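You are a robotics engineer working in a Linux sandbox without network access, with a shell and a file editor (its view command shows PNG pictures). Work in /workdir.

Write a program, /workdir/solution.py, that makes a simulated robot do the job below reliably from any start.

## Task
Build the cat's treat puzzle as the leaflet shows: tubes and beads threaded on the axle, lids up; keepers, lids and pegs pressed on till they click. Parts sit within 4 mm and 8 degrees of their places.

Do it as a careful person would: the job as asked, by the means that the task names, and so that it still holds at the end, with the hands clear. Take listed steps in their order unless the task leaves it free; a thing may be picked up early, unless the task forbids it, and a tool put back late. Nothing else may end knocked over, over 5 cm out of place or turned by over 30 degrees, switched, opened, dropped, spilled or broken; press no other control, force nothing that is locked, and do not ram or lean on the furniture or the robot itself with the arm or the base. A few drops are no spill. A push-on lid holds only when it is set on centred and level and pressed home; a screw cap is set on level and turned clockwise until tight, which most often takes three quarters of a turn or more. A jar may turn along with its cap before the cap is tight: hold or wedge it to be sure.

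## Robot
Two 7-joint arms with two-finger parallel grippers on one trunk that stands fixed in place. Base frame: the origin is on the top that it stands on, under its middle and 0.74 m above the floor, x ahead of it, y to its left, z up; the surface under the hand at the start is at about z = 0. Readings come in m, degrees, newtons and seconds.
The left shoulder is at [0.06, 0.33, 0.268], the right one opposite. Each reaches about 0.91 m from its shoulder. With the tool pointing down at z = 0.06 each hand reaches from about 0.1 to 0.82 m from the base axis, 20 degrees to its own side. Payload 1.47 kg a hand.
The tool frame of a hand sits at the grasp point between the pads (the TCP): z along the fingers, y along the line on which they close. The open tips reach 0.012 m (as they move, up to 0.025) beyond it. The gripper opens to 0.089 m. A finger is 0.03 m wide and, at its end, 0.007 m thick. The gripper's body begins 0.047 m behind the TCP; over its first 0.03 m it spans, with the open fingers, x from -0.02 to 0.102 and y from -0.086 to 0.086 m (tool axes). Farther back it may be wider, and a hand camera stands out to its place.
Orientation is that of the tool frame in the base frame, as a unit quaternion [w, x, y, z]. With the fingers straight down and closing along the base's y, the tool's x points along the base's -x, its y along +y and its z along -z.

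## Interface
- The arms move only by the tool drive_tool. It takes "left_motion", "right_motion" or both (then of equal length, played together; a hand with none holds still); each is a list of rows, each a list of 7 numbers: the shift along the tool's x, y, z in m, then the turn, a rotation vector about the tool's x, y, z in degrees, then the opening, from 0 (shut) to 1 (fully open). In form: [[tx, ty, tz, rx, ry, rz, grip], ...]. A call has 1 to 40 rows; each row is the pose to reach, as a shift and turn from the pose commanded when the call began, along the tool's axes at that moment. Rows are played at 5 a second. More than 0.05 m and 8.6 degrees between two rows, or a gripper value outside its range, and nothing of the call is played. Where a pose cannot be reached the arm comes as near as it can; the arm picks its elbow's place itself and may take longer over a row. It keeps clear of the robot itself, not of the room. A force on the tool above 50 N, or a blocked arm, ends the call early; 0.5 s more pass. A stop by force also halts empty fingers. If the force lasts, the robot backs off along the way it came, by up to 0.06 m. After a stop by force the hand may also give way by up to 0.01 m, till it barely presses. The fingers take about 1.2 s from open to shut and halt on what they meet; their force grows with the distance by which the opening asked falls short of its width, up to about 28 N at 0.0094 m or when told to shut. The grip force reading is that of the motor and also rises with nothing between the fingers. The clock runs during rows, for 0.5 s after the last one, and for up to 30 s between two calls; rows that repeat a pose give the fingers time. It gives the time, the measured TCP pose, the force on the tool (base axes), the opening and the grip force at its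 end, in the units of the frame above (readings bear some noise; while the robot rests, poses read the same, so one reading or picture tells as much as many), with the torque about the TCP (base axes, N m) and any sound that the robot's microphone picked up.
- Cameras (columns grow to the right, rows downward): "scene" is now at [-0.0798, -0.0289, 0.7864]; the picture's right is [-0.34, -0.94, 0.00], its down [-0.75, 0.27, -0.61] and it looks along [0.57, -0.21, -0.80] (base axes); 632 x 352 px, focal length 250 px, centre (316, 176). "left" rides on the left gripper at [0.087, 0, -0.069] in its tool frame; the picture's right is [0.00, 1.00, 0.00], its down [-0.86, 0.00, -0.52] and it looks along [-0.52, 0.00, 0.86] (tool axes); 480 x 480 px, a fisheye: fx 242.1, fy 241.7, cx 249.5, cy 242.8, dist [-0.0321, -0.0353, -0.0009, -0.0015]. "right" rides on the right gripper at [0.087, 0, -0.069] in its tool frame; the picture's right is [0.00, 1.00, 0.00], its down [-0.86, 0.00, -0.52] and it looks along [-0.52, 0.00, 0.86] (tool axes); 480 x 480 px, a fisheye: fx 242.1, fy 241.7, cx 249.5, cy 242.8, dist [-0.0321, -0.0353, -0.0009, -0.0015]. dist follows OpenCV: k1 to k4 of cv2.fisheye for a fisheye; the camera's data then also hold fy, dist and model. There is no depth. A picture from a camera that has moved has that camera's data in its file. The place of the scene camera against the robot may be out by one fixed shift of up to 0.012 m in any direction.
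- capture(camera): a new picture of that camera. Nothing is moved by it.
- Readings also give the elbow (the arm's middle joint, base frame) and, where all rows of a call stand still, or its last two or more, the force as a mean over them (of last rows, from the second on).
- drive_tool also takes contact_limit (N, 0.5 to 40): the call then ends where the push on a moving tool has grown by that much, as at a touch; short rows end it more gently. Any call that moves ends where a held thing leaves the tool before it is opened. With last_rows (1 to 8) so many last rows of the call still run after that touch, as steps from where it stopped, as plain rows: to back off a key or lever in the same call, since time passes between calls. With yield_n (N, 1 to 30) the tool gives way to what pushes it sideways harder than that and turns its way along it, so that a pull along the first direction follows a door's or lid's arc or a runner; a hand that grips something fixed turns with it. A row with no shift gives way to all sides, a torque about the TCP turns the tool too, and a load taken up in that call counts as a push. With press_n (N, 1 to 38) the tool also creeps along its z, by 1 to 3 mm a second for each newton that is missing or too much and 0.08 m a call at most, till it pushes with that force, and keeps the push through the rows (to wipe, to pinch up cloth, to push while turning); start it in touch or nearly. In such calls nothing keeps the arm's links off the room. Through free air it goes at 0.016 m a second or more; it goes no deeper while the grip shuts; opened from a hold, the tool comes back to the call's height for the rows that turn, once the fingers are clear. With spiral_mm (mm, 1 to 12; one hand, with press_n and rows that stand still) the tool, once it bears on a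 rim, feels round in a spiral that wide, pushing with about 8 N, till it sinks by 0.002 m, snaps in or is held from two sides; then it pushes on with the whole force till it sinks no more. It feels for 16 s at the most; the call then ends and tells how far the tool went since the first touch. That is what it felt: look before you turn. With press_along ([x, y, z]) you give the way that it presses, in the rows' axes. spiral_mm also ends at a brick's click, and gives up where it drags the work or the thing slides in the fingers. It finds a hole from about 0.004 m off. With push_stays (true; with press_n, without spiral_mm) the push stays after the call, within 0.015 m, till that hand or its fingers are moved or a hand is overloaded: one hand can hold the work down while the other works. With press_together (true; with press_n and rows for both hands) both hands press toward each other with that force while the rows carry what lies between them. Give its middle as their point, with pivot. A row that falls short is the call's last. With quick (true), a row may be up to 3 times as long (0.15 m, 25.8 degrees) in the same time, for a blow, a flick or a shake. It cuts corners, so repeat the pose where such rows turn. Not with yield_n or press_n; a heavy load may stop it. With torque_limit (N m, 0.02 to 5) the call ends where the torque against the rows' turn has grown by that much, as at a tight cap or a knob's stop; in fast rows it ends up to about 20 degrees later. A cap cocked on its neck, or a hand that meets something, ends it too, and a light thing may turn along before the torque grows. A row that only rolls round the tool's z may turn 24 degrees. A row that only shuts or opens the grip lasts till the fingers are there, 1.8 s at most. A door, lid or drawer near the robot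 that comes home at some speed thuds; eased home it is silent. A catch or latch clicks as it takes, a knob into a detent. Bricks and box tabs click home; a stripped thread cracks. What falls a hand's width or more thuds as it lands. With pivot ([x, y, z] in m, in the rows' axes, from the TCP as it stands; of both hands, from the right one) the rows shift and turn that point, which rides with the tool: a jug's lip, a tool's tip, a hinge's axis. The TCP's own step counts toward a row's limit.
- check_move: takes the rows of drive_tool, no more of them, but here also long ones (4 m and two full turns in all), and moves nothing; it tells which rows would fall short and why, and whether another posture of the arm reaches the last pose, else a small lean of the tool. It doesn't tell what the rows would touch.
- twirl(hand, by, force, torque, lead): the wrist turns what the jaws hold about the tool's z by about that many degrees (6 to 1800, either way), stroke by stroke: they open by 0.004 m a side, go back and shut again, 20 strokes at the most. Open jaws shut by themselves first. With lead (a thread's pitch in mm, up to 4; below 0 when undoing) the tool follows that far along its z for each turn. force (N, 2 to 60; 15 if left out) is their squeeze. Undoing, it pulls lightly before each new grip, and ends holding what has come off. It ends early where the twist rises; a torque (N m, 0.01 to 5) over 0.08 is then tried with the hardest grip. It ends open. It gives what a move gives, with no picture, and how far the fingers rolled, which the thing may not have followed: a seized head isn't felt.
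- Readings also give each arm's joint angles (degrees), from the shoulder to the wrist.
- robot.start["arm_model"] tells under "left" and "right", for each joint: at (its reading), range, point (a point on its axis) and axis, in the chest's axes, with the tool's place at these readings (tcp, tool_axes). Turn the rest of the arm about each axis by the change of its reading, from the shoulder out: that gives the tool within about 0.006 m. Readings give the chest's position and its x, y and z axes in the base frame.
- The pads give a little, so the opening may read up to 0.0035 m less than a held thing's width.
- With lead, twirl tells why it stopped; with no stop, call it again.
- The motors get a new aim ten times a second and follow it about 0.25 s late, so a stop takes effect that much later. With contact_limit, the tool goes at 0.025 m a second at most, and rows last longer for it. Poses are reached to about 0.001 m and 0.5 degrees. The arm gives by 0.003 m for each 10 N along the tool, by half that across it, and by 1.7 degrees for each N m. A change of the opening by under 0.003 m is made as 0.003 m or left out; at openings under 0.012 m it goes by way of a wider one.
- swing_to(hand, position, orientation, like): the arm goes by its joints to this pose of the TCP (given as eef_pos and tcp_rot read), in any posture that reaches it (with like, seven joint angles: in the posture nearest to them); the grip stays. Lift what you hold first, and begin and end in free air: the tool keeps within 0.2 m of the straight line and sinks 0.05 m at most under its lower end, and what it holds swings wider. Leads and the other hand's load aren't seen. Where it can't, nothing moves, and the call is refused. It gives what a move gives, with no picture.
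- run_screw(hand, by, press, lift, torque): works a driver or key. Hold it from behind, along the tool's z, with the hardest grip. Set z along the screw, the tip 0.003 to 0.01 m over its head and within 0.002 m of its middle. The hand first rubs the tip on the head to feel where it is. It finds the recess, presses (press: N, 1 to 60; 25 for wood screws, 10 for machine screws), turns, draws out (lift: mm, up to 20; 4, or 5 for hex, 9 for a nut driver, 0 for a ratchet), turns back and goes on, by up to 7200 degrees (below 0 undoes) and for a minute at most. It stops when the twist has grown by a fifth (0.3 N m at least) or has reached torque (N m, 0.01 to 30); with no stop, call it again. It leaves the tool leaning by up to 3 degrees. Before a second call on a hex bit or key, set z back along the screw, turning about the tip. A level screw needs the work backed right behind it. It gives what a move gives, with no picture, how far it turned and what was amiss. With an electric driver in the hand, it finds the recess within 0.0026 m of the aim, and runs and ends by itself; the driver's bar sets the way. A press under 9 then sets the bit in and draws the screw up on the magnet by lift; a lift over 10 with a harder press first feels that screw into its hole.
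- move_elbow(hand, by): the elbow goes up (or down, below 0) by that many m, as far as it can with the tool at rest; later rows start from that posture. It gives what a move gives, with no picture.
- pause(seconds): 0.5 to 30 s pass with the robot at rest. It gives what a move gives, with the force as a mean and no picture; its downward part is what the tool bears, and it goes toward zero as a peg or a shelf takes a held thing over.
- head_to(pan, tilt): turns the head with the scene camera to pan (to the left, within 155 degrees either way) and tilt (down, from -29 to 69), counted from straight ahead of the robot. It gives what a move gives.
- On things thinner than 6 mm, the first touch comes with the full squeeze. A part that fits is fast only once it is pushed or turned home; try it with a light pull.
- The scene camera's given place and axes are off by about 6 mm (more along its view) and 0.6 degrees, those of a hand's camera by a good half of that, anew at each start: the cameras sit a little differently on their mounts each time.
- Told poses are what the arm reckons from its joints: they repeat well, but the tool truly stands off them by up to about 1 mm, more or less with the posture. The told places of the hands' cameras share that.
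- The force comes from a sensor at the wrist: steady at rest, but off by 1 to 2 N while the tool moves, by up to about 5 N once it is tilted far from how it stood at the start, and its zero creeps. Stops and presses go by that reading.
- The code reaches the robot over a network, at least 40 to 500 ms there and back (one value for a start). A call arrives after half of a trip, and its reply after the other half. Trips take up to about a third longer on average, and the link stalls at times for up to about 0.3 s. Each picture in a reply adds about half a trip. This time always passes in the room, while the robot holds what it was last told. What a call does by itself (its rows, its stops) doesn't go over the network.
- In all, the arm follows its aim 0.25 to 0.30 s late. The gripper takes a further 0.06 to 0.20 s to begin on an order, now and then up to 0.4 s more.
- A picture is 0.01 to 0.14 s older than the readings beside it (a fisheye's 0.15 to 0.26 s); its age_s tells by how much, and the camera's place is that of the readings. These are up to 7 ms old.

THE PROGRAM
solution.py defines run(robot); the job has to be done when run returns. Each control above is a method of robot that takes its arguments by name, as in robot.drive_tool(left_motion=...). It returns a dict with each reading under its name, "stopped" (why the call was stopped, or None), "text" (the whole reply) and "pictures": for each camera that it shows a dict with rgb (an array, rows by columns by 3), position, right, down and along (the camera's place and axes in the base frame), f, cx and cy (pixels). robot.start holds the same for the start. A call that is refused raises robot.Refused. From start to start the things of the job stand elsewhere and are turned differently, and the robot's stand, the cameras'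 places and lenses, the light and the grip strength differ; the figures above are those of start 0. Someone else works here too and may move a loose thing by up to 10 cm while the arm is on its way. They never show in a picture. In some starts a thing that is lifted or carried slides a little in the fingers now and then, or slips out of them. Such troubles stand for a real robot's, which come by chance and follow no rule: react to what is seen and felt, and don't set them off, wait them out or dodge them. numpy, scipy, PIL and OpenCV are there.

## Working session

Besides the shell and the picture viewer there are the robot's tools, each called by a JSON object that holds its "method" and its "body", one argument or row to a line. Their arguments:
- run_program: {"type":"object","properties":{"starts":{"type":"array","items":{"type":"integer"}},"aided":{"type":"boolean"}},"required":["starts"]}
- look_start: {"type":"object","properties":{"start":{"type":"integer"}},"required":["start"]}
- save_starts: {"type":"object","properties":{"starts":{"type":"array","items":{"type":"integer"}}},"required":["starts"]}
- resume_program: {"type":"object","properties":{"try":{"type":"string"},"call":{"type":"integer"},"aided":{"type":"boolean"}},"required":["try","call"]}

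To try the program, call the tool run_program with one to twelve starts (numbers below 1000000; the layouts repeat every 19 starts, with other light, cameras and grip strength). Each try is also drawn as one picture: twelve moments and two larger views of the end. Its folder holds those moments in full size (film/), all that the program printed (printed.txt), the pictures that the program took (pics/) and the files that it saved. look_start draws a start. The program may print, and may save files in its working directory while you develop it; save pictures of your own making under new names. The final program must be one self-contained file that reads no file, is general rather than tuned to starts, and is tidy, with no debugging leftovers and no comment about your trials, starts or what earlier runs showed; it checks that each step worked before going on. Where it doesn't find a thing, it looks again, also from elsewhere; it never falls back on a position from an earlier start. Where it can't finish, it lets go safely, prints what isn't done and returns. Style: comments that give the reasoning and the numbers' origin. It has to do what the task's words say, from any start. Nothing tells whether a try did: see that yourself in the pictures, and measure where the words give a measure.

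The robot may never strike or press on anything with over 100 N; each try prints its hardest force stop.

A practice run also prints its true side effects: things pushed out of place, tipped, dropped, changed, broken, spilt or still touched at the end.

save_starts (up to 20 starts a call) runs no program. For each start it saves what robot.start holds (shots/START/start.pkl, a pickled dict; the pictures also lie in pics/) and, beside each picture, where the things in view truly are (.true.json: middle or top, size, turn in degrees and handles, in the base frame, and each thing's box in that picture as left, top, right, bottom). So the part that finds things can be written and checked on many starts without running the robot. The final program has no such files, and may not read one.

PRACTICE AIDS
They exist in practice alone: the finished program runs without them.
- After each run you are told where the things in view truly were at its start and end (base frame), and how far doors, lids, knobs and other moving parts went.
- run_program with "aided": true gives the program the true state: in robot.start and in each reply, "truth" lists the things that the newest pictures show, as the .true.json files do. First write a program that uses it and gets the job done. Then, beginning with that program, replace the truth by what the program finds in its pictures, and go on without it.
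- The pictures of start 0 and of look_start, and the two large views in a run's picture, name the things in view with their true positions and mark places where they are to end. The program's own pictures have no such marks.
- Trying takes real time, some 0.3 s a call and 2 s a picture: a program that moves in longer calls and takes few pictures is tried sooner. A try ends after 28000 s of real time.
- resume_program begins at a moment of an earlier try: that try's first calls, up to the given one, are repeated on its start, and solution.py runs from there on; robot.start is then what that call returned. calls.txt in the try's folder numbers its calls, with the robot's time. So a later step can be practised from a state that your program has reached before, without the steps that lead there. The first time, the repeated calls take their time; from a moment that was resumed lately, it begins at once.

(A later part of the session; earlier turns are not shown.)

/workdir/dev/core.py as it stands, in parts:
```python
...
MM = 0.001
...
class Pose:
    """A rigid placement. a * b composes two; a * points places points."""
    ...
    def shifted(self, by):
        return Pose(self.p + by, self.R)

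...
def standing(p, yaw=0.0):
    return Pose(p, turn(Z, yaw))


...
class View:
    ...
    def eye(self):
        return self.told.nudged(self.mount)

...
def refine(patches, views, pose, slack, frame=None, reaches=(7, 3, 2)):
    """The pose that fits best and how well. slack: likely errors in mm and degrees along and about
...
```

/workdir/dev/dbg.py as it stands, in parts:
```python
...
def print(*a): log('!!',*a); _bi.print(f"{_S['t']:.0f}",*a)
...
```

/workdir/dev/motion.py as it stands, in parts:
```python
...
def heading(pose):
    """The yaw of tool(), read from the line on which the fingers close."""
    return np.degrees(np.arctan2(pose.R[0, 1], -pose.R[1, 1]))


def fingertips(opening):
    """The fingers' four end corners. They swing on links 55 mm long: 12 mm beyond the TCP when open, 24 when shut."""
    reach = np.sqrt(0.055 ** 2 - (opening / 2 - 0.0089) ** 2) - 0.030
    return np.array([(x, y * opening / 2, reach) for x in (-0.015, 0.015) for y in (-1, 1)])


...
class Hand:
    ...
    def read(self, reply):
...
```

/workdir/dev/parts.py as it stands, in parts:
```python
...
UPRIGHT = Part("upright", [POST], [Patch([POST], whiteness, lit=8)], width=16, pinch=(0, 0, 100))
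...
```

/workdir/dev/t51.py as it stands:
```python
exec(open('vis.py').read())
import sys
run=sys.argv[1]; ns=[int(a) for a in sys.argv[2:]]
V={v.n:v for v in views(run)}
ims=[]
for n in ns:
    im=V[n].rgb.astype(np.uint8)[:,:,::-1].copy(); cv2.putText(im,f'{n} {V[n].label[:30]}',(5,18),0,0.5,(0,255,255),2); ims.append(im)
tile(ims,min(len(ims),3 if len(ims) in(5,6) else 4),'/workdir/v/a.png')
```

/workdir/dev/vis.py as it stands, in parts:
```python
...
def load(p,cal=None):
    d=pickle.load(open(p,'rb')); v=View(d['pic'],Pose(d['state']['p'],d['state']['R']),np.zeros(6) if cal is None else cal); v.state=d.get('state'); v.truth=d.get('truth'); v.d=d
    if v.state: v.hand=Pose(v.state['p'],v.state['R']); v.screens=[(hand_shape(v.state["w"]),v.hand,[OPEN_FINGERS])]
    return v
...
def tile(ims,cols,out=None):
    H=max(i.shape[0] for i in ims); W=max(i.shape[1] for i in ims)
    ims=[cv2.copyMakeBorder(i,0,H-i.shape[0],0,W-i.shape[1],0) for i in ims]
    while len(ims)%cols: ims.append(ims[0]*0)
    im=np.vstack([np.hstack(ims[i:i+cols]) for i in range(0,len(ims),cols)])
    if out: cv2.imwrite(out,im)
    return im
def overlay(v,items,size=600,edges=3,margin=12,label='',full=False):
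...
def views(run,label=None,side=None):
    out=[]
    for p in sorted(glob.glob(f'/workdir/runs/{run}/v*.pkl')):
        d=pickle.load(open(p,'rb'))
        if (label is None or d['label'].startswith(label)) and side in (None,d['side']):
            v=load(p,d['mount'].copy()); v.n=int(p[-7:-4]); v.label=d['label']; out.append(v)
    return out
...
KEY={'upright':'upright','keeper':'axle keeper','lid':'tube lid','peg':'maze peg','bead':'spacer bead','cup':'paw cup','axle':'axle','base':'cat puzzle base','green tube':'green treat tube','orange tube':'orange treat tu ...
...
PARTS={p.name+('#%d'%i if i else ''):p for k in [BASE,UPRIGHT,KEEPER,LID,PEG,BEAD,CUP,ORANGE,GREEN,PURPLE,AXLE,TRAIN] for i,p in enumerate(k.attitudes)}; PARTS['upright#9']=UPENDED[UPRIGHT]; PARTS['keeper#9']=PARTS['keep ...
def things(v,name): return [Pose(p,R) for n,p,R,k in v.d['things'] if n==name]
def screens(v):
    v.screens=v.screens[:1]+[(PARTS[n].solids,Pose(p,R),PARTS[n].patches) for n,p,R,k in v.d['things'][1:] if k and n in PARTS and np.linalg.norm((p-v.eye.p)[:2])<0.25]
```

```bash
cd /workdir/dev; ./lg 036_start37 105 175 '^(?!.*(truth [a-z]))' 40 150; echo; ./lg 036_start38 60 175 '^(?!.*(truth [a-z]|pic |steer|STOP))' 60 140
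```

```text
c106 touch close_on<pick<take_by< short -0.3 [446.8 -634.4 107.7] F [-0.3 0. 0. ]
c107 grip 0.000 w 0.0161 F [-0.3 -0.5 -0.3] J [-4 16 -36 121 13 46 -48]
c110 pic 26 r carry_over<lower<fit_upright
c110 load upright slid [0. 0. 0.] refit [-0.5 -0.3 0.6] m 0.73 vs truth [1.1 -0.2 -0.5 -0.4]
c110 fit check_base base d [-0.3 0.3 0. ] [0. 0. -0.2] m 1.00 vs truth [0.1 0.9 -0.5 0.4]
c112 STOP row 21 (right hand): touch mu None drive<touch<lower<fit_upright
c112 touch lower<fit_upright short 6.1 [469.2 -353.7 114.8] F [-0.7 0.5 0. ]
c113 grip 0.030 w 0.0299 F [-0.6 0.3 0. ] J [13 -1 -16 139 0 42 1]
c116 pic 27 r confirm<fit_upright
c116 fit check_base base d [-0.2 0.1 0. ] [0. 0. 0.1] m 1.00 vs truth [0.9 1. -0.5 0.4]
c116 fit check upright d [0.7 0.2 0. ] [0. 0. -0.1] m 0.94 vs truth [1.5 0. 0. 0.3]
c116 STEP 8 thread_tube purple tube
c116 pick left purple tube w 40 room 19.2 heading 83 lean 0 tips z 44.1 snags 0 [0. 0. 60.]
c122 pic 28 l pick<take_by<take<thread_tube
c122 fit check purple tube d [-0.2 0.6 0. ] [0. 0. 0.] m 0.98 vs truth [-0.1 1.8 0. -0.7]
c124 touch close_on<pick<take_by< short 0.3 [629.8 115.1 68.3] F [0.2 -0.2 -0.3]
c125 grip 0.000 w 0.04 F [0.1 -0.2 0.4] J [41 40 -25 92 20 53 92]
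c127 STOP row 15 (left hand): touch muc None drive<touch<set_down<thread_tube
c127 touch set_down<thread_tube short 50.2 [315.3 140.1 60.8] F [0. 0.4 0.2]
c128 grip 0.058 w 0.0576 F [0.2 0.3 -0.3] J [52 -10 -16 160 -6 30 141]
c129 pick left axle w 10 room -9.0 heading -6 lean 30 tips z 9.5 snags 0 [-116.9 12.3 30.5]
c134 pic 29 l pick<present_axle<thread_tube
c134 rod m 0.89 true z [0.018, 0.028] vs truth [37. -3.3 0. 0. ]
c137 pic 30 l pick<present_axle<thread_tube
c137 rod m 0.93 true z [0.018, 0.028] vs truth [25.2 -2. 0. -0.2]
c140 pic 31 l pick<present_axle<thread_tube
c140 rod m 0.96 true z [0.018, 0.028] vs truth [13.4 -0.7 0. -0.2]
c140 !! thread_tube: the axle is not where it seemed to be, or out of reach
c144 pic 32 l overlook<sweep<survey<cradle_axle<present_axle<thread_tube
c147 pic 33 l overlook<sweep<survey<cradle_axle<present_axle<thread_tube
c147 find axle 0.93 t0 z8 true z [0.018, 0.028] [4.5 1.2 0. 0. ]
c147 find axle#1 0.63 t0 z8 [109.3 -263.1 -10. -88. ]
c147 identified axle [525.5 47.2 8. ] -6 tilt 0
c147 pick left axle#1 w 10 room -7.4 heading -6 lean 30 tips z 9.5 snags 0 [0. 0. 30.5]
c151 pic 34 l pick<cradle_axle<present_axle<thread_tube
c151 rod m 0.90 true z [0.018, 0.028] vs truth [16.3 -0.7 0. 0. ]
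c154 pic 35 l pick<cradle_axle<present_axle<thread_tube
c154 rod m 0.85 true z [0.018, 0.028] vs truth [28.1 -2. 0. -0.2]
c158 pic 36 l pick<cradle_axle<present_axle<thread_tube
c158 rod m 0.90 true z [0.018, 0.028] vs truth [16.2 -1.6 0. 0.5]
... 11 more

c73 move_elbow left 0.0380124930641792 [16. 36. 26. 86. 17. 48. -74.]
c79 CAL left [1.7 0.7 0.7 6.6 2. -1.9] vs truth [0.6 0.2 -0.5 0.3]
c85 STEP 5 lay_out_bench
c88 BENCH [305. 190. 0.] (np.float64(0.32099999999999995), np.float64(-0.03500000000000001))
c88 STEP 6 fit_upright
c93 fit check upright d [0.4 -0.5 0. ] [0. 0. -0.1] m 0.92 vs truth [0.5 0.5 0. -0.4]
c93 pocket -1 3.6043750183487235
c93 pick right upright w 16 room 35.2 heading 4 lean 0 tips z 83.0 snags 0 [0. 0. 100.]
c96 fit check upright d [0.7 0.1 0. ] [0. 0. 0.4] m 0.96 vs truth [1.2 0.6 0. -0. ]
c98 touch close_on<pick<take_by< short 0.6 [535.3 -637.3 108.6] F [-0.1 -0.2 0.5]
c99 grip 0.000 w 0.0159 F [0. 0.1 0.6] J [-3 30 -35 102 21 54 -50]
c102 load upright slid [0. 0. 0.] refit [1.6 0.7 1.1] m 0.99 vs truth [0.6 0.3 -0.3 0.1]
c102 fit check_base base d [-0.2 0.2 0. ] [0. 0. 0.1] m 1.00 vs truth [0.4 0.4 -0.5 0.4]
c104 touch lower<fit_upright short 5.6 [459.4 -130.8 115.3] F [0.5 -1.3 0.9]
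c105 grip 0.030 w 0.03 F [0.4 0. 0.1] J [42 5 -15 131 2 44 7]
c108 fit check_base base d [-0.2 0.3 0. ] [0. 0. 0.] m 1.00 vs truth [0.2 0.6 -0.5 0.4]
c108 fit check upright d [1. -0.1 0. ] [0. 0. 0.] m 0.93 vs truth [0.3 0.3 -0. 0.5]
c108 STEP 7 fit_upright
c111 move_elbow right 0.04114554027184225 [11. -14. -58. 140. 25. 29. -71.]
c113 fit check upright d [0.3 0.2 0. ] [0. 0. 1.1] m 0.98 vs truth [0.6 0.7 0. -0.3]
c113 pocket 1 3.7488615974016066
c113 pick right upright w 16 room 59.6 heading 4 lean 0 tips z 83.0 snags 0 [0. 0. 100.]
c116 fit check upright d [1. -0.1 0. ] [0. 0. 0.3] m 0.99 vs truth [1.6 0.6 0. 0. ]
c118 touch close_on<pick<take_by< short -0.5 [455.8 -642.1 107.5] F [0.3 -0.1 0.3]
c119 grip 0.000 w 0.0159 F [0.2 -0.4 0.2] J [5 22 -46 118 20 49 -56]
c122 load upright slid [0. 0. 0.] refit [-0.9 -0.3 0.3] m 0.81 vs truth [2.8 0.6 27. -0.3]
c125 load upright slid [0. 0. 0.] refit [0.4 -0.1 -0.6] m 0.84 vs truth [1.6 1. 27.4 -0.5]
c125 fit check_base base d [-0.2 0.6 0. ] [0. 0. -0.4] m 0.97 vs truth [-0. 1.2 -0.5 0.1]
c127 touch lower<fit_upright short 33.9 [531.8 -349.1 142.3] F [3.3 0.5 -0.5]
c129 load upright slid [0. 0. 0.] refit [-0.9 -0.5 -0.3] m 0.81 vs truth [1.5 0.9 27.9 0.1]
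c132 touch lower<fit_upright short 33.4 [533. -349.2 141.8] F [0.2 0.3 0.8]
c134 load upright slid [0. 0. 0.] refit [-0.7 -0.3 0.5] m 0.81 vs truth [3.4 0.8 27.4 0.1]
c137 touch lower<fit_upright short 33.5 [531.5 -348.4 141.9] F [-0.2 -1.5 1.1]
c139 load upright slid [0. 0. 0.] refit [-0.2 -0.2 -0.2] m 0.82 vs truth [2. 0.8 27.6 -0.1]
c142 touch lower<fit_upright short 41.2 [530.1 -348.5 149.6] F [1.5 -2.1 -0.1]
c144 load upright slid [0. 0. 0.] refit [-0. -0.2 -0.3] m 0.81 vs truth [2.6 1. 27.2 0.2]
c147 touch lower<fit_upright short 33.6 [528.9 -348.5 142. ] F [2. -0.8 0.3]
c149 load upright slid [0. 0. 0.] refit [-0.1 -0.3 -0.2] m 0.81 vs truth [2.6 0.8 27.6 -0.1]
c152 touch lower<fit_upright short 33.7 [529.1 -350.8 142.1] F [-0.7 1.6 0.6]
c154 load upright slid [0. 0. 0.] refit [-0.7 -0.1 0.9] m 0.71 vs truth [2.6 0.8 27.6 -0.2]
c157 touch lower<fit_upright short 41.6 [531.1 -351.3 150. ] F [-1.5 1.2 -1. ]
c159 load upright slid [0. 0. 0.] refit [-0.5 0.2 -5.5] m 0.61 vs truth [2.9 0.7 26.7 0.4]
c160 !! fit_upright: the upright doesn't go in
c164 load upright slid [0. 0. 0.] refit [-1.1 0.2 -1.5] m 0.57 vs truth [2.6 -0. 27.3 -0.3]
c166 touch set_down<put_back short 69.8 [455.5 -641.5 127.2] F [0.2 0.3 0.8]
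c167 grip 0.034 w 0.0344 F [0.2 0.2 0.3] J [-2 17 -38 117 14 50 -52]
c174 find upright 0.96 t0 z0 [-0. 0.1 0. -0.6] 0.96 t0 z0 [-0. 0.1 0. -0.6] 0.96 t0 z0 [-0. 0.2 0. -0.7]
c174 find upright#1 0.72 t12 z7 [-119.1 -57. -37.2 -4.8] 0.71 t11 z5 [-117.9 -54.9 -39.5 -3.8] 0.58 t16 z18 [-184. -131.2 -26.4 87.3]
c174 find upright#2 0.61 t57 z20 [-125.1 -62.6 -40.1 -1.9] 0.54 t58 z20 [-123.2 95.7 -40. -3.8] 0.46 t54 z54 [-128.8 -79.6 -5.3 19.9]
c174 identified upright [453. -638.9 0. ] 2 tilt 0
```

```bash
cd /workdir/dev; grep -E "truth upright" ../runs/036_start38/log.txt | head -8 | cut -c1-110; ./lg 036_start38 175 1002 '!!|STEP|identified|pick |spot' 90 130 | grep -vE "STEP (8|9|1[0-9]|2[0-2]) " | grep -E "upright|peg|cup|STEP|!!" | head -50
```

```text
   191 c102       truth upright [0.459, -0.131, 0.135] yaw -72.0 tilt 0
   202 c108       truth upright [0.459, -0.131, 0.079] yaw -72.0 tilt 0
   227 c122       truth upright [0.508, -0.587, 0.075] yaw 94.0 tilt 1
   242 c125       truth upright [0.529, -0.35, 0.109] yaw 109.0 tilt 1
   247 c129       truth upright [0.53, -0.35, 0.079] yaw 108.0 tilt 1
   266 c144       truth upright [0.527, -0.349, 0.087] yaw 108.0 tilt 1
   273 c149       truth upright [0.526, -0.349, 0.079] yaw 108.0 tilt 1
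   300 c164       truth upright [0.551, -0.505, 0.087] yaw 94.0 tilt 1
c182 identified upright [453.1 -639. 0. ] 3 tilt 0
c216 identified peg [489.6 -463.9 8. ] 0 tilt 0
c224 identified peg [489.6 -464.9 8. ] 0 tilt 0
c230 identified peg#1 [567.4 -372.7 8. ] 78 tilt 0
c238 identified peg#1 [566.1 -369.9 20.6] 94 tilt 42
c244 identified peg [506.5 -410.7 8. ] 0 tilt 0
c252 identified peg [506.2 -411.9 8. ] 0 tilt 0
c258 identified peg#1 [531.7 -412.7 8. ] 116 tilt 0
c266 identified peg#1 [531.6 -413.6 8. ] 114 tilt 0
c272 identified cup [687.3 -437.5 15. ] 0 tilt 0
c280 identified cup [688.1 -436.8 8. ] 0 tilt 0
c312 pick right upright w 16 room 51.6 heading 3 lean 0 tips z 75.0 snags 229 [0. 0. 100.]
c772 STEP 23 fit_peg
c772 pick right peg w 21 room 3.8 heading 0 lean 0 tips z 9.5 snags 759 [0. 0. 26.5]
c796 STEP 24 fit_peg
c796 pick right peg#M w 21 room 2.7 heading -90 lean 20 tips z 16.4 snags 956 [0. -8.5 38.1]
c804 spot right peg#M [635.4 -490.6 8. ] -140 heading 40 for
c818 identified peg#1 [626.8 -503.2 8. ] -132 tilt 0
c818 pick right peg#1 w 21 room 19.2 heading -132 lean 30 tips z 9.5 snags 1203 [-3.3 -3.7 30.6]
c826 spot right peg [635.4 -490.6 8. ] 20 heading 20 for
c841 identified peg [635.6 -490.7 8. ] 0 tilt 0
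c841 pick right peg w 21 room 7.2 heading 0 lean 0 tips z 9.5 snags 1254 [0. 0. 26.5]
c863 STEP 25 fit_peg
c863 pick right peg#M w 21 room 4.1 heading 30 lean 40 tips z 12.0 snags 769 [-13.9 -8. 32.8]
c870 spot right peg#M [512.8 -460.7 8. ] 40 heading 40 for
c881 identified peg [512.8 -460.8 8. ] 0 tilt 0
c881 !! fit_peg: the peg had to be moved first
c882 pick right peg w 21 room 4.3 heading 15 lean 0 tips z 9.5 snags 1002 [0. 0. 26.5]
c905 STEP 26 fit_peg
c905 pick right peg#M w 45 room 3.9 heading -120 lean 20 tips z 9.5 snags 878 [-4. -6.9 28.5]
c913 spot right peg#M [512.8 -460.7 8. ] 160 heading -20 for
c925 identified peg#1 [512. -459.4 8. ] 162 tilt 0
c925 !! fit_peg: the peg had to be moved first
c926 pick right peg#1 w 21 room 13.7 heading -18 lean 0 tips z 9.5 snags 992 [0. 0. 26.5]
c933 spot right peg#1 [512.8 -460.7 8. ] -140 heading 40 for right
c937 pick right peg#1 w 21 room 19.0 heading -140 lean 30 tips z 9.5 snags 0 [-3.8 -3.2 30.6]
c946 spot right peg [512.8 -460.7 8. ] 80 heading 80 for
c961 identified peg [512.7 -461.5 8. ] 0 tilt 0
c961 pick right peg w 21 room 18.8 heading 0 lean 0 tips z 9.5 snags 1046 [0. 0. 26.5]
c983 STEP 27 fit_cup
c983 pick right cup w 56 room 39.0 heading 0 lean 0 tips z 17.3 snags 934 [0. 0. 31.]
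c1000 STEP 28 retire
c1002 !! The puzzle is built.
c1002 !! end 1002 calls 156 pics
```

```bash
cd /workdir/dev; ./lg 036_start37 60 90 'pic|find|axle' 20 140 | tail -8; python t51.py 036_start37 16 29 31 32
```

```text
c68 pic 16 l calibrate<set_out
c71 pic 17 l overlook<sweep<survey<set_out
c74 pic 18 l overlook<sweep<survey<set_out
c77 pic 19 l overlook<lay_out_bench
c82 pic 20 r pocket_side<fit_upright
c82 pick right upright w 16 room 35.0 heading -0 lean 0 tips z 83.0 snags 0 [0. 0. 100.]
c85 pic 21 r pick<take_by<fit_upright
c87 touch close_on<pick<take_by< short 0.1 [525.7 -634.4 108.1] F [0. 0.2 0.3]
```

View /workdir/v/a.png

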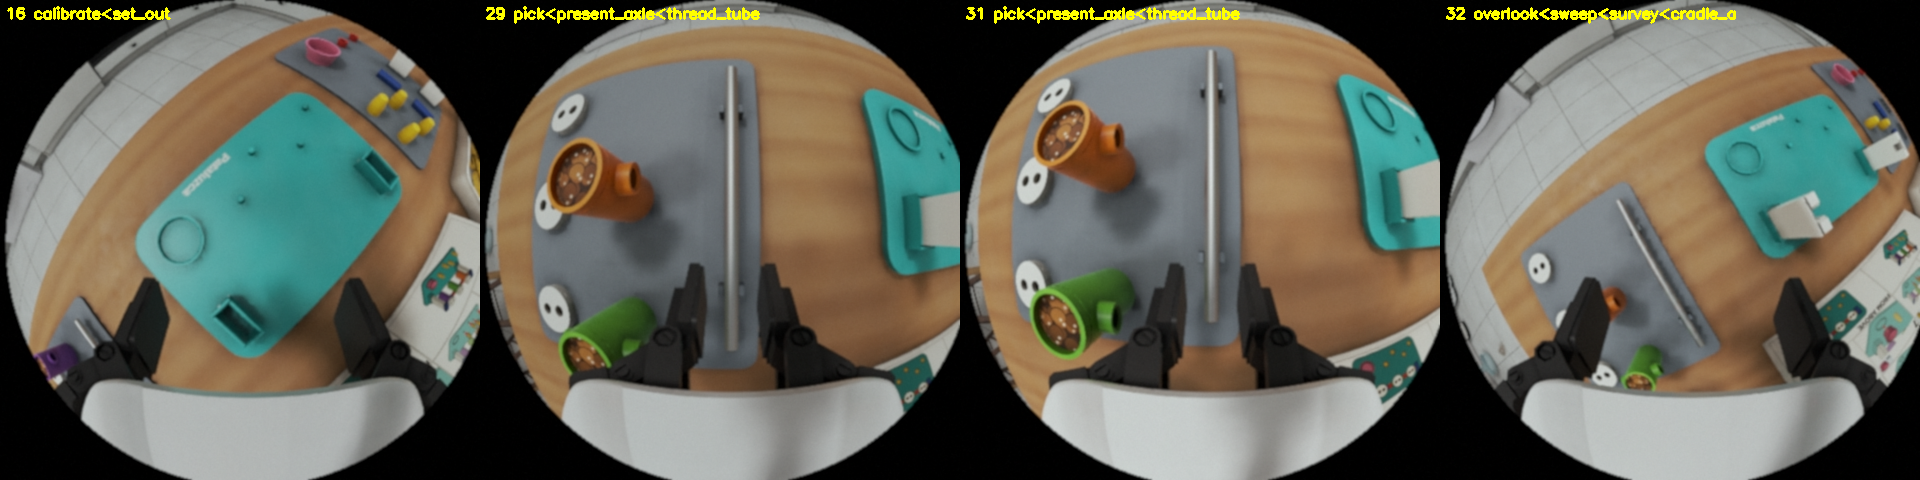

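```bash
cd /workdir/dev; cat > t78.py <<'E'
exec(open('vis.py').read())
import re,collections
# all check_load pictures: match at no slide, best match, its drop, true drop
rows=[]
for d in sorted(glob.glob('/workdir/runs/0[23][0-9]_start*')):
    run=d.split('/')[-1]
    if run<'022' or not glob.glob(d+'/v*.pkl'): continue
    log=open(d+'/log.txt').read()
    for m in re.finditer(r'pic (\d+) [lr] [^\n]*\n(?:[^\n]*truth [a-z][^\n]*\n)*[^\n]*load (upright|\w+ tube|threaded axle|peg|cup) slid',log):
        p=f'{d}/v{int(m[1]):03d}.pkl'; D=pickle.load(open(p,'rb')); v=load(p,D['mount'].copy()); part=PARTS[m[2]]
        P=min(things(v,m[2]),key=lambda q:np.linalg.norm(q.p-v.hand.p))
        v.screens=v.screens[:1]+[(PARTS[n].solids,Pose(q,R),PARTS[n].patches) for n,q,R,k in D['things'][1:] if k and n in PARTS and np.linalg.norm((q-v.eye.p)[:2])<0.25]
        T=[t for t in v.truth if t['name']==KEY.get(m[2],'green treat tube')]
        if not T: continue
        c=P*(0,0,part.height/2); t=min(T,key=lambda t:np.linalg.norm(t['centre']-c)); true_drop=(c[2]-t['centre'][2])*1000
        overlap=(P*part.skin)[:,2].max()-(v.hand*fingertips(part.width))[:,2].min(); frame=standing(v.hand.p,heading(v.hand))
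        drops=np.arange(0,max(overlap,0.001),0.002)
        fits=[refine(part.patches,[v],P.shifted(-k*Z),(0.3,0.3,0.5,0,0.5,0),frame,(3,2))[1] for k in drops]
        rows.append((run,int(m[1]),m[2],true_drop,t['tilt'],fits))
pickle.dump(rows,open('loads.pkl','wb'))
E
time python t78.py; python - <<'E'
import pickle,numpy as np,collections
R=pickle.load(open('/workdir/dev/loads.pkl','rb')); print(collections.Counter(r[2] for r in R)); seen=set()
for run,n,k,d,tilt,f in R:
    b=int(np.argmax(f))
    if (abs(d)>3 or (b>1 and f[b]>f[0]+0.04)) and (run,k,round(d/4)) not in seen: seen.add((run,k,round(d/4))); print(run,n,k,f'true {d:.0f} tilt {tilt} m0 {f[0]:.2f} best {f[b]:.2f} at {2*b}', f'm@true {f[min(len(f)-1,max(0,round(d/2)))]:.2f}')
E
grep -h "slipped\|askew" ../runs/02[2-57]_*/log.txt ../runs/036*/log.txt | sed 's/.*!! //' | sort | uniq -c
```

```text
Counter({'upright': 77, 'peg': 74, 'threaded axle': 47, 'orange tube': 29, 'purple tube': 27, 'green tube': 25, 'cup': 18})
022_start11 46 green tube true -0 tilt 0 m0 0.57 best 0.65 at 10 m@true 0.57
022_start11 76 peg true 48 tilt 0 m0 0.64 best 0.69 at 2 m@true 0.07
022_start11 82 peg true 40 tilt 1 m0 0.73 best 0.73 at 0 m@true 0.09
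022_start19 42 green tube true -0 tilt 0 m0 0.56 best 0.62 at 10 m@true 0.56
022_start20 76 peg true 47 tilt 0 m0 0.86 best 0.86 at 0 m@true 0.05
022_start20 82 peg true 40 tilt 1 m0 0.83 best 0.83 at 0 m@true 0.06
022_start21 74 peg true 47 tilt 0 m0 0.77 best 0.77 at 0 m@true 0.03
022_start21 78 peg true 40 tilt 1 m0 0.73 best 0.79 at 4 m@true 0.04
022_start25 22 upright true 4 tilt 1 m0 0.85 best 0.88 at 2 m@true 0.78
023_start16 82 peg true 47 tilt 0 m0 0.77 best 0.78 at 2 m@true 0.05
023_start16 88 peg true 40 tilt 0 m0 0.86 best 0.86 at 0 m@true 0.06
024_start19 22 upright true 38 tilt 3 m0 0.24 best 0.36 at 40 m@true 0.34
024_start19 24 upright true 39 tilt 13 m0 0.17 best 0.24 at 8 m@true 0.21
024_start22 44 green tube true -1 tilt 0 m0 0.35 best 0.40 at 8 m@true 0.35
024_start22 75 peg true 47 tilt 0 m0 0.70 best 0.70 at 0 m@true 0.03
024_start22 81 peg true 39 tilt 1 m0 0.87 best 0.87 at 0 m@true 0.05
024_start24 83 peg true 46 tilt 0 m0 0.74 best 0.74 at 0 m@true 0.03
024_start24 87 peg true 40 tilt 0 m0 0.74 best 0.74 at 0 m@true 0.05
024_start25 89 peg true 46 tilt 0 m0 0.81 best 0.81 at 0 m@true 0.06
024_start25 93 peg true 39 tilt 0 m0 0.77 best 0.77 at 0 m@true 0.07
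025_start19 20 upright true 4 tilt 0 m0 0.92 best 0.97 at 4 m@true 0.97
025_start19 42 green tube true 0 tilt 0 m0 0.54 best 0.61 at 10 m@true 0.54
025_start19 75 peg true 48 tilt 0 m0 0.76 best 0.76 at 0 m@true 0.04
025_start26 89 peg true 47 tilt 0 m0 0.78 best 0.78 at 0 m@true 0.05
027_start27 75 peg true 48 tilt 0 m0 0.72 best 0.75 at 2 m@true 0.05
027_start27 79 peg true -0 tilt 0 m0 0.77 best 0.81 at 4 m@true 0.77
027_start27 81 peg true 41 tilt 0 m0 0.82 best 0.82 at 2 m@true 0.07
027_start29 78 peg true 47 tilt 0 m0 0.77 best 0.77 at 0 m@true 0.05
027_start29 84 peg true 40 tilt 0 m0 0.79 best 0.81 at 2 m@true 0.04
027_start30 77 peg true 48 tilt 0 m0 0.71 best 0.71 at 0 m@true 0.06
027_start30 83 peg true 40 tilt 1 m0 0.80 best 0.80 at 0 m@true 0.09
027_start31 99 peg true 47 tilt 0 m0 0.78 best 0.78 at 0 m@true 0.07
027_start31 105 peg true 40 tilt 0 m0 0.71 best 0.71 at 2 m@true 0.05
027_start32 50 green tube true -1 tilt 0 m0 0.54 best 0.59 at 6 m@true 0.54
027_start32 81 peg true 47 tilt 0 m0 0.67 best 0.67 at 0 m@true 0.06
027_start32 85 peg true 40 tilt 0 m0 0.87 best 0.90 at 4 m@true 0.10
035_start28 313 orange tube true 0 tilt 0 m0 0.86 best 0.90 at 4 m@true 0.86
036_start33 83 peg true 41 tilt 1 m0 0.82 best 0.82 at 0 m@true 0.06
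036_start34 80 peg true 46 tilt 0 m0 0.92 best 0.92 at 0 m@true 0.08
036_start34 86 peg true 41 tilt 0 m0 0.89 best 0.89 at 0 m@true 0.06
036_start35 93 peg true 48 tilt 0 m0 0.71 best 0.73 at 4 m@true 0.06
036_start35 97 peg true 39 tilt 0 m0 0.77 best 0.77 at 4 m@true 0.08
036_start36 53 orange tube true -0 tilt 0 m0 0.89 best 0.96 at 4 m@true 0.89
036_start36 89 peg true 47 tilt 0 m0 0.81 best 0.81 at 0 m@true 0.06
036_start36 95 peg true 41 tilt 0 m0 0.70 best 0.70 at 0 m@true 0.08
036_start38 30 upright true 27 tilt 1 m0 0.79 best 0.81 at 2 m@true 0.74
036_start38 100 green tube true 1 tilt 0 m0 0.50 best 0.54 at 18 m@true 0.50
036_start38 139 peg true 39 tilt 1 m0 0.84 best 0.85 at 2 m@true 0.05
     10 centre_axle: the axle slipped out of the fingers
      8 fit_lid: the lid slipped out of the fingers
      1 fit_peg: the peg slipped out of the fingers
      4 thread_bead: the bead slipped out of the fingers
real	0m59.390s
user	0m59.221s
sys	0m0.124s
```

```bash
cd /workdir/dev; cat > t79.py <<'E'
exec(open('vis.py').read())
import sys
ims=[]
for a in sys.argv[1:]:
    run,n,drop=a.split(':'); v=[v for v in views(run) if v.n==int(n)][0]
    P=min(things(v,'upright'),key=lambda q:np.linalg.norm(q.p-v.hand.p)).shifted(-float(drop)*MM*Z)
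    ims.append(overlay(v,[(UPRIGHT.patches[0],P)],size=480,margin=45,label=a))
tile(ims,4,'/workdir/v/a.png')
E
python t79.py 036_start37:26:0 036_start38:30:0 036_start38:30:27 024_start19:22:38
```

```text
(no output)
```

View /workdir/v/a.png

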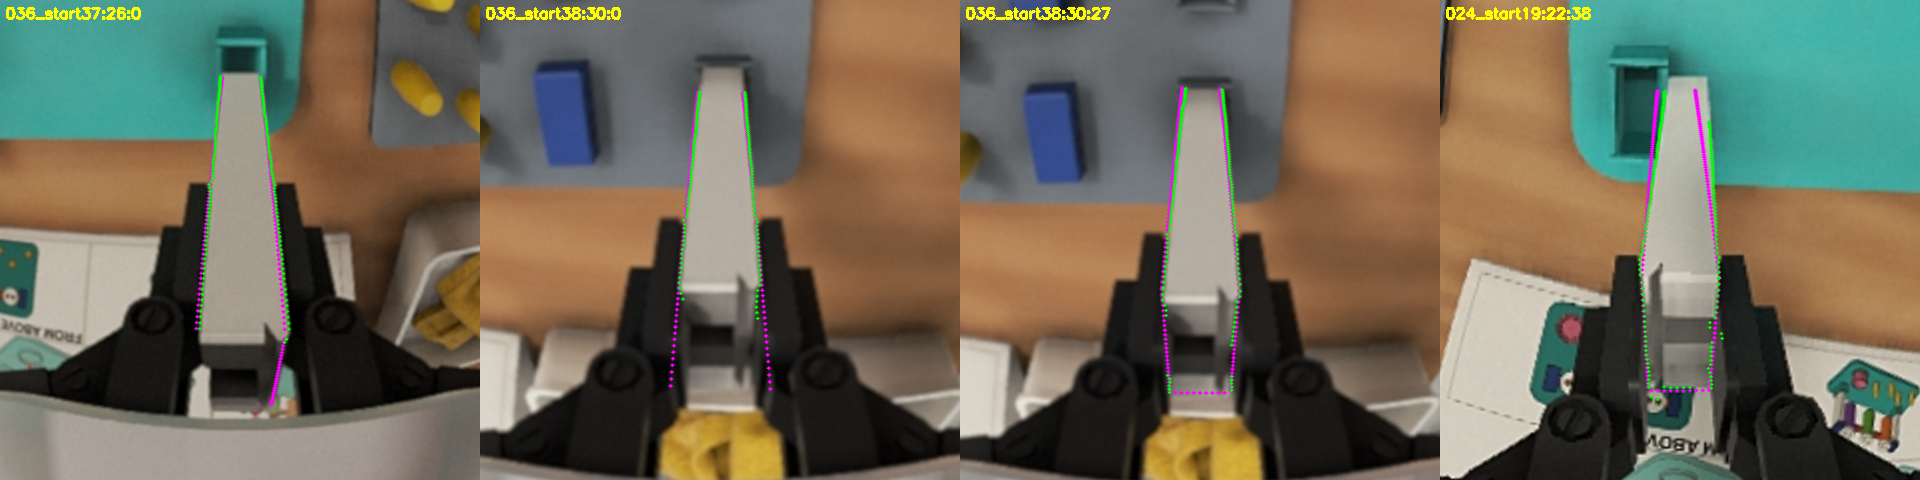

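```bash
cd /workdir/dev; ./lg 036_start38 116 216 'truth (cat puzzle board|paw|maze|axle keep|spacer)|STOP.*carry|HEARD' 40 120; python t51.py 036_start38 28 29 30 31
```

```text
c120 STOP row 6 (right hand): touch muc None drive<follow<carry<travel<carry_over<lower<fit_upright
c122 truth spacer bead [0.698, -0.587, 0.018] yaw 94.0 tilt 0
c122 truth spacer bead [0.694, -0.527, 0.018] yaw 94.0 tilt 0
c122 truth paw cup [0.688, -0.437, 0.025] yaw 94.0 tilt 0
c122 truth axle keeper [0.503, -0.519, 0.016] yaw 94.0 tilt 0
c122 truth axle keeper [0.583, -0.514, 0.016] yaw 94.0 tilt 0
c122 truth maze peg [0.489, -0.465, 0.03] yaw 94.0 tilt 0
c162 STOP row 12 (right hand): touch mu None drive<follow<carry<travel<set_down<put_back
c171 truth axle keeper [0.493, -0.522, 0.016] yaw 87.0 tilt 0
```

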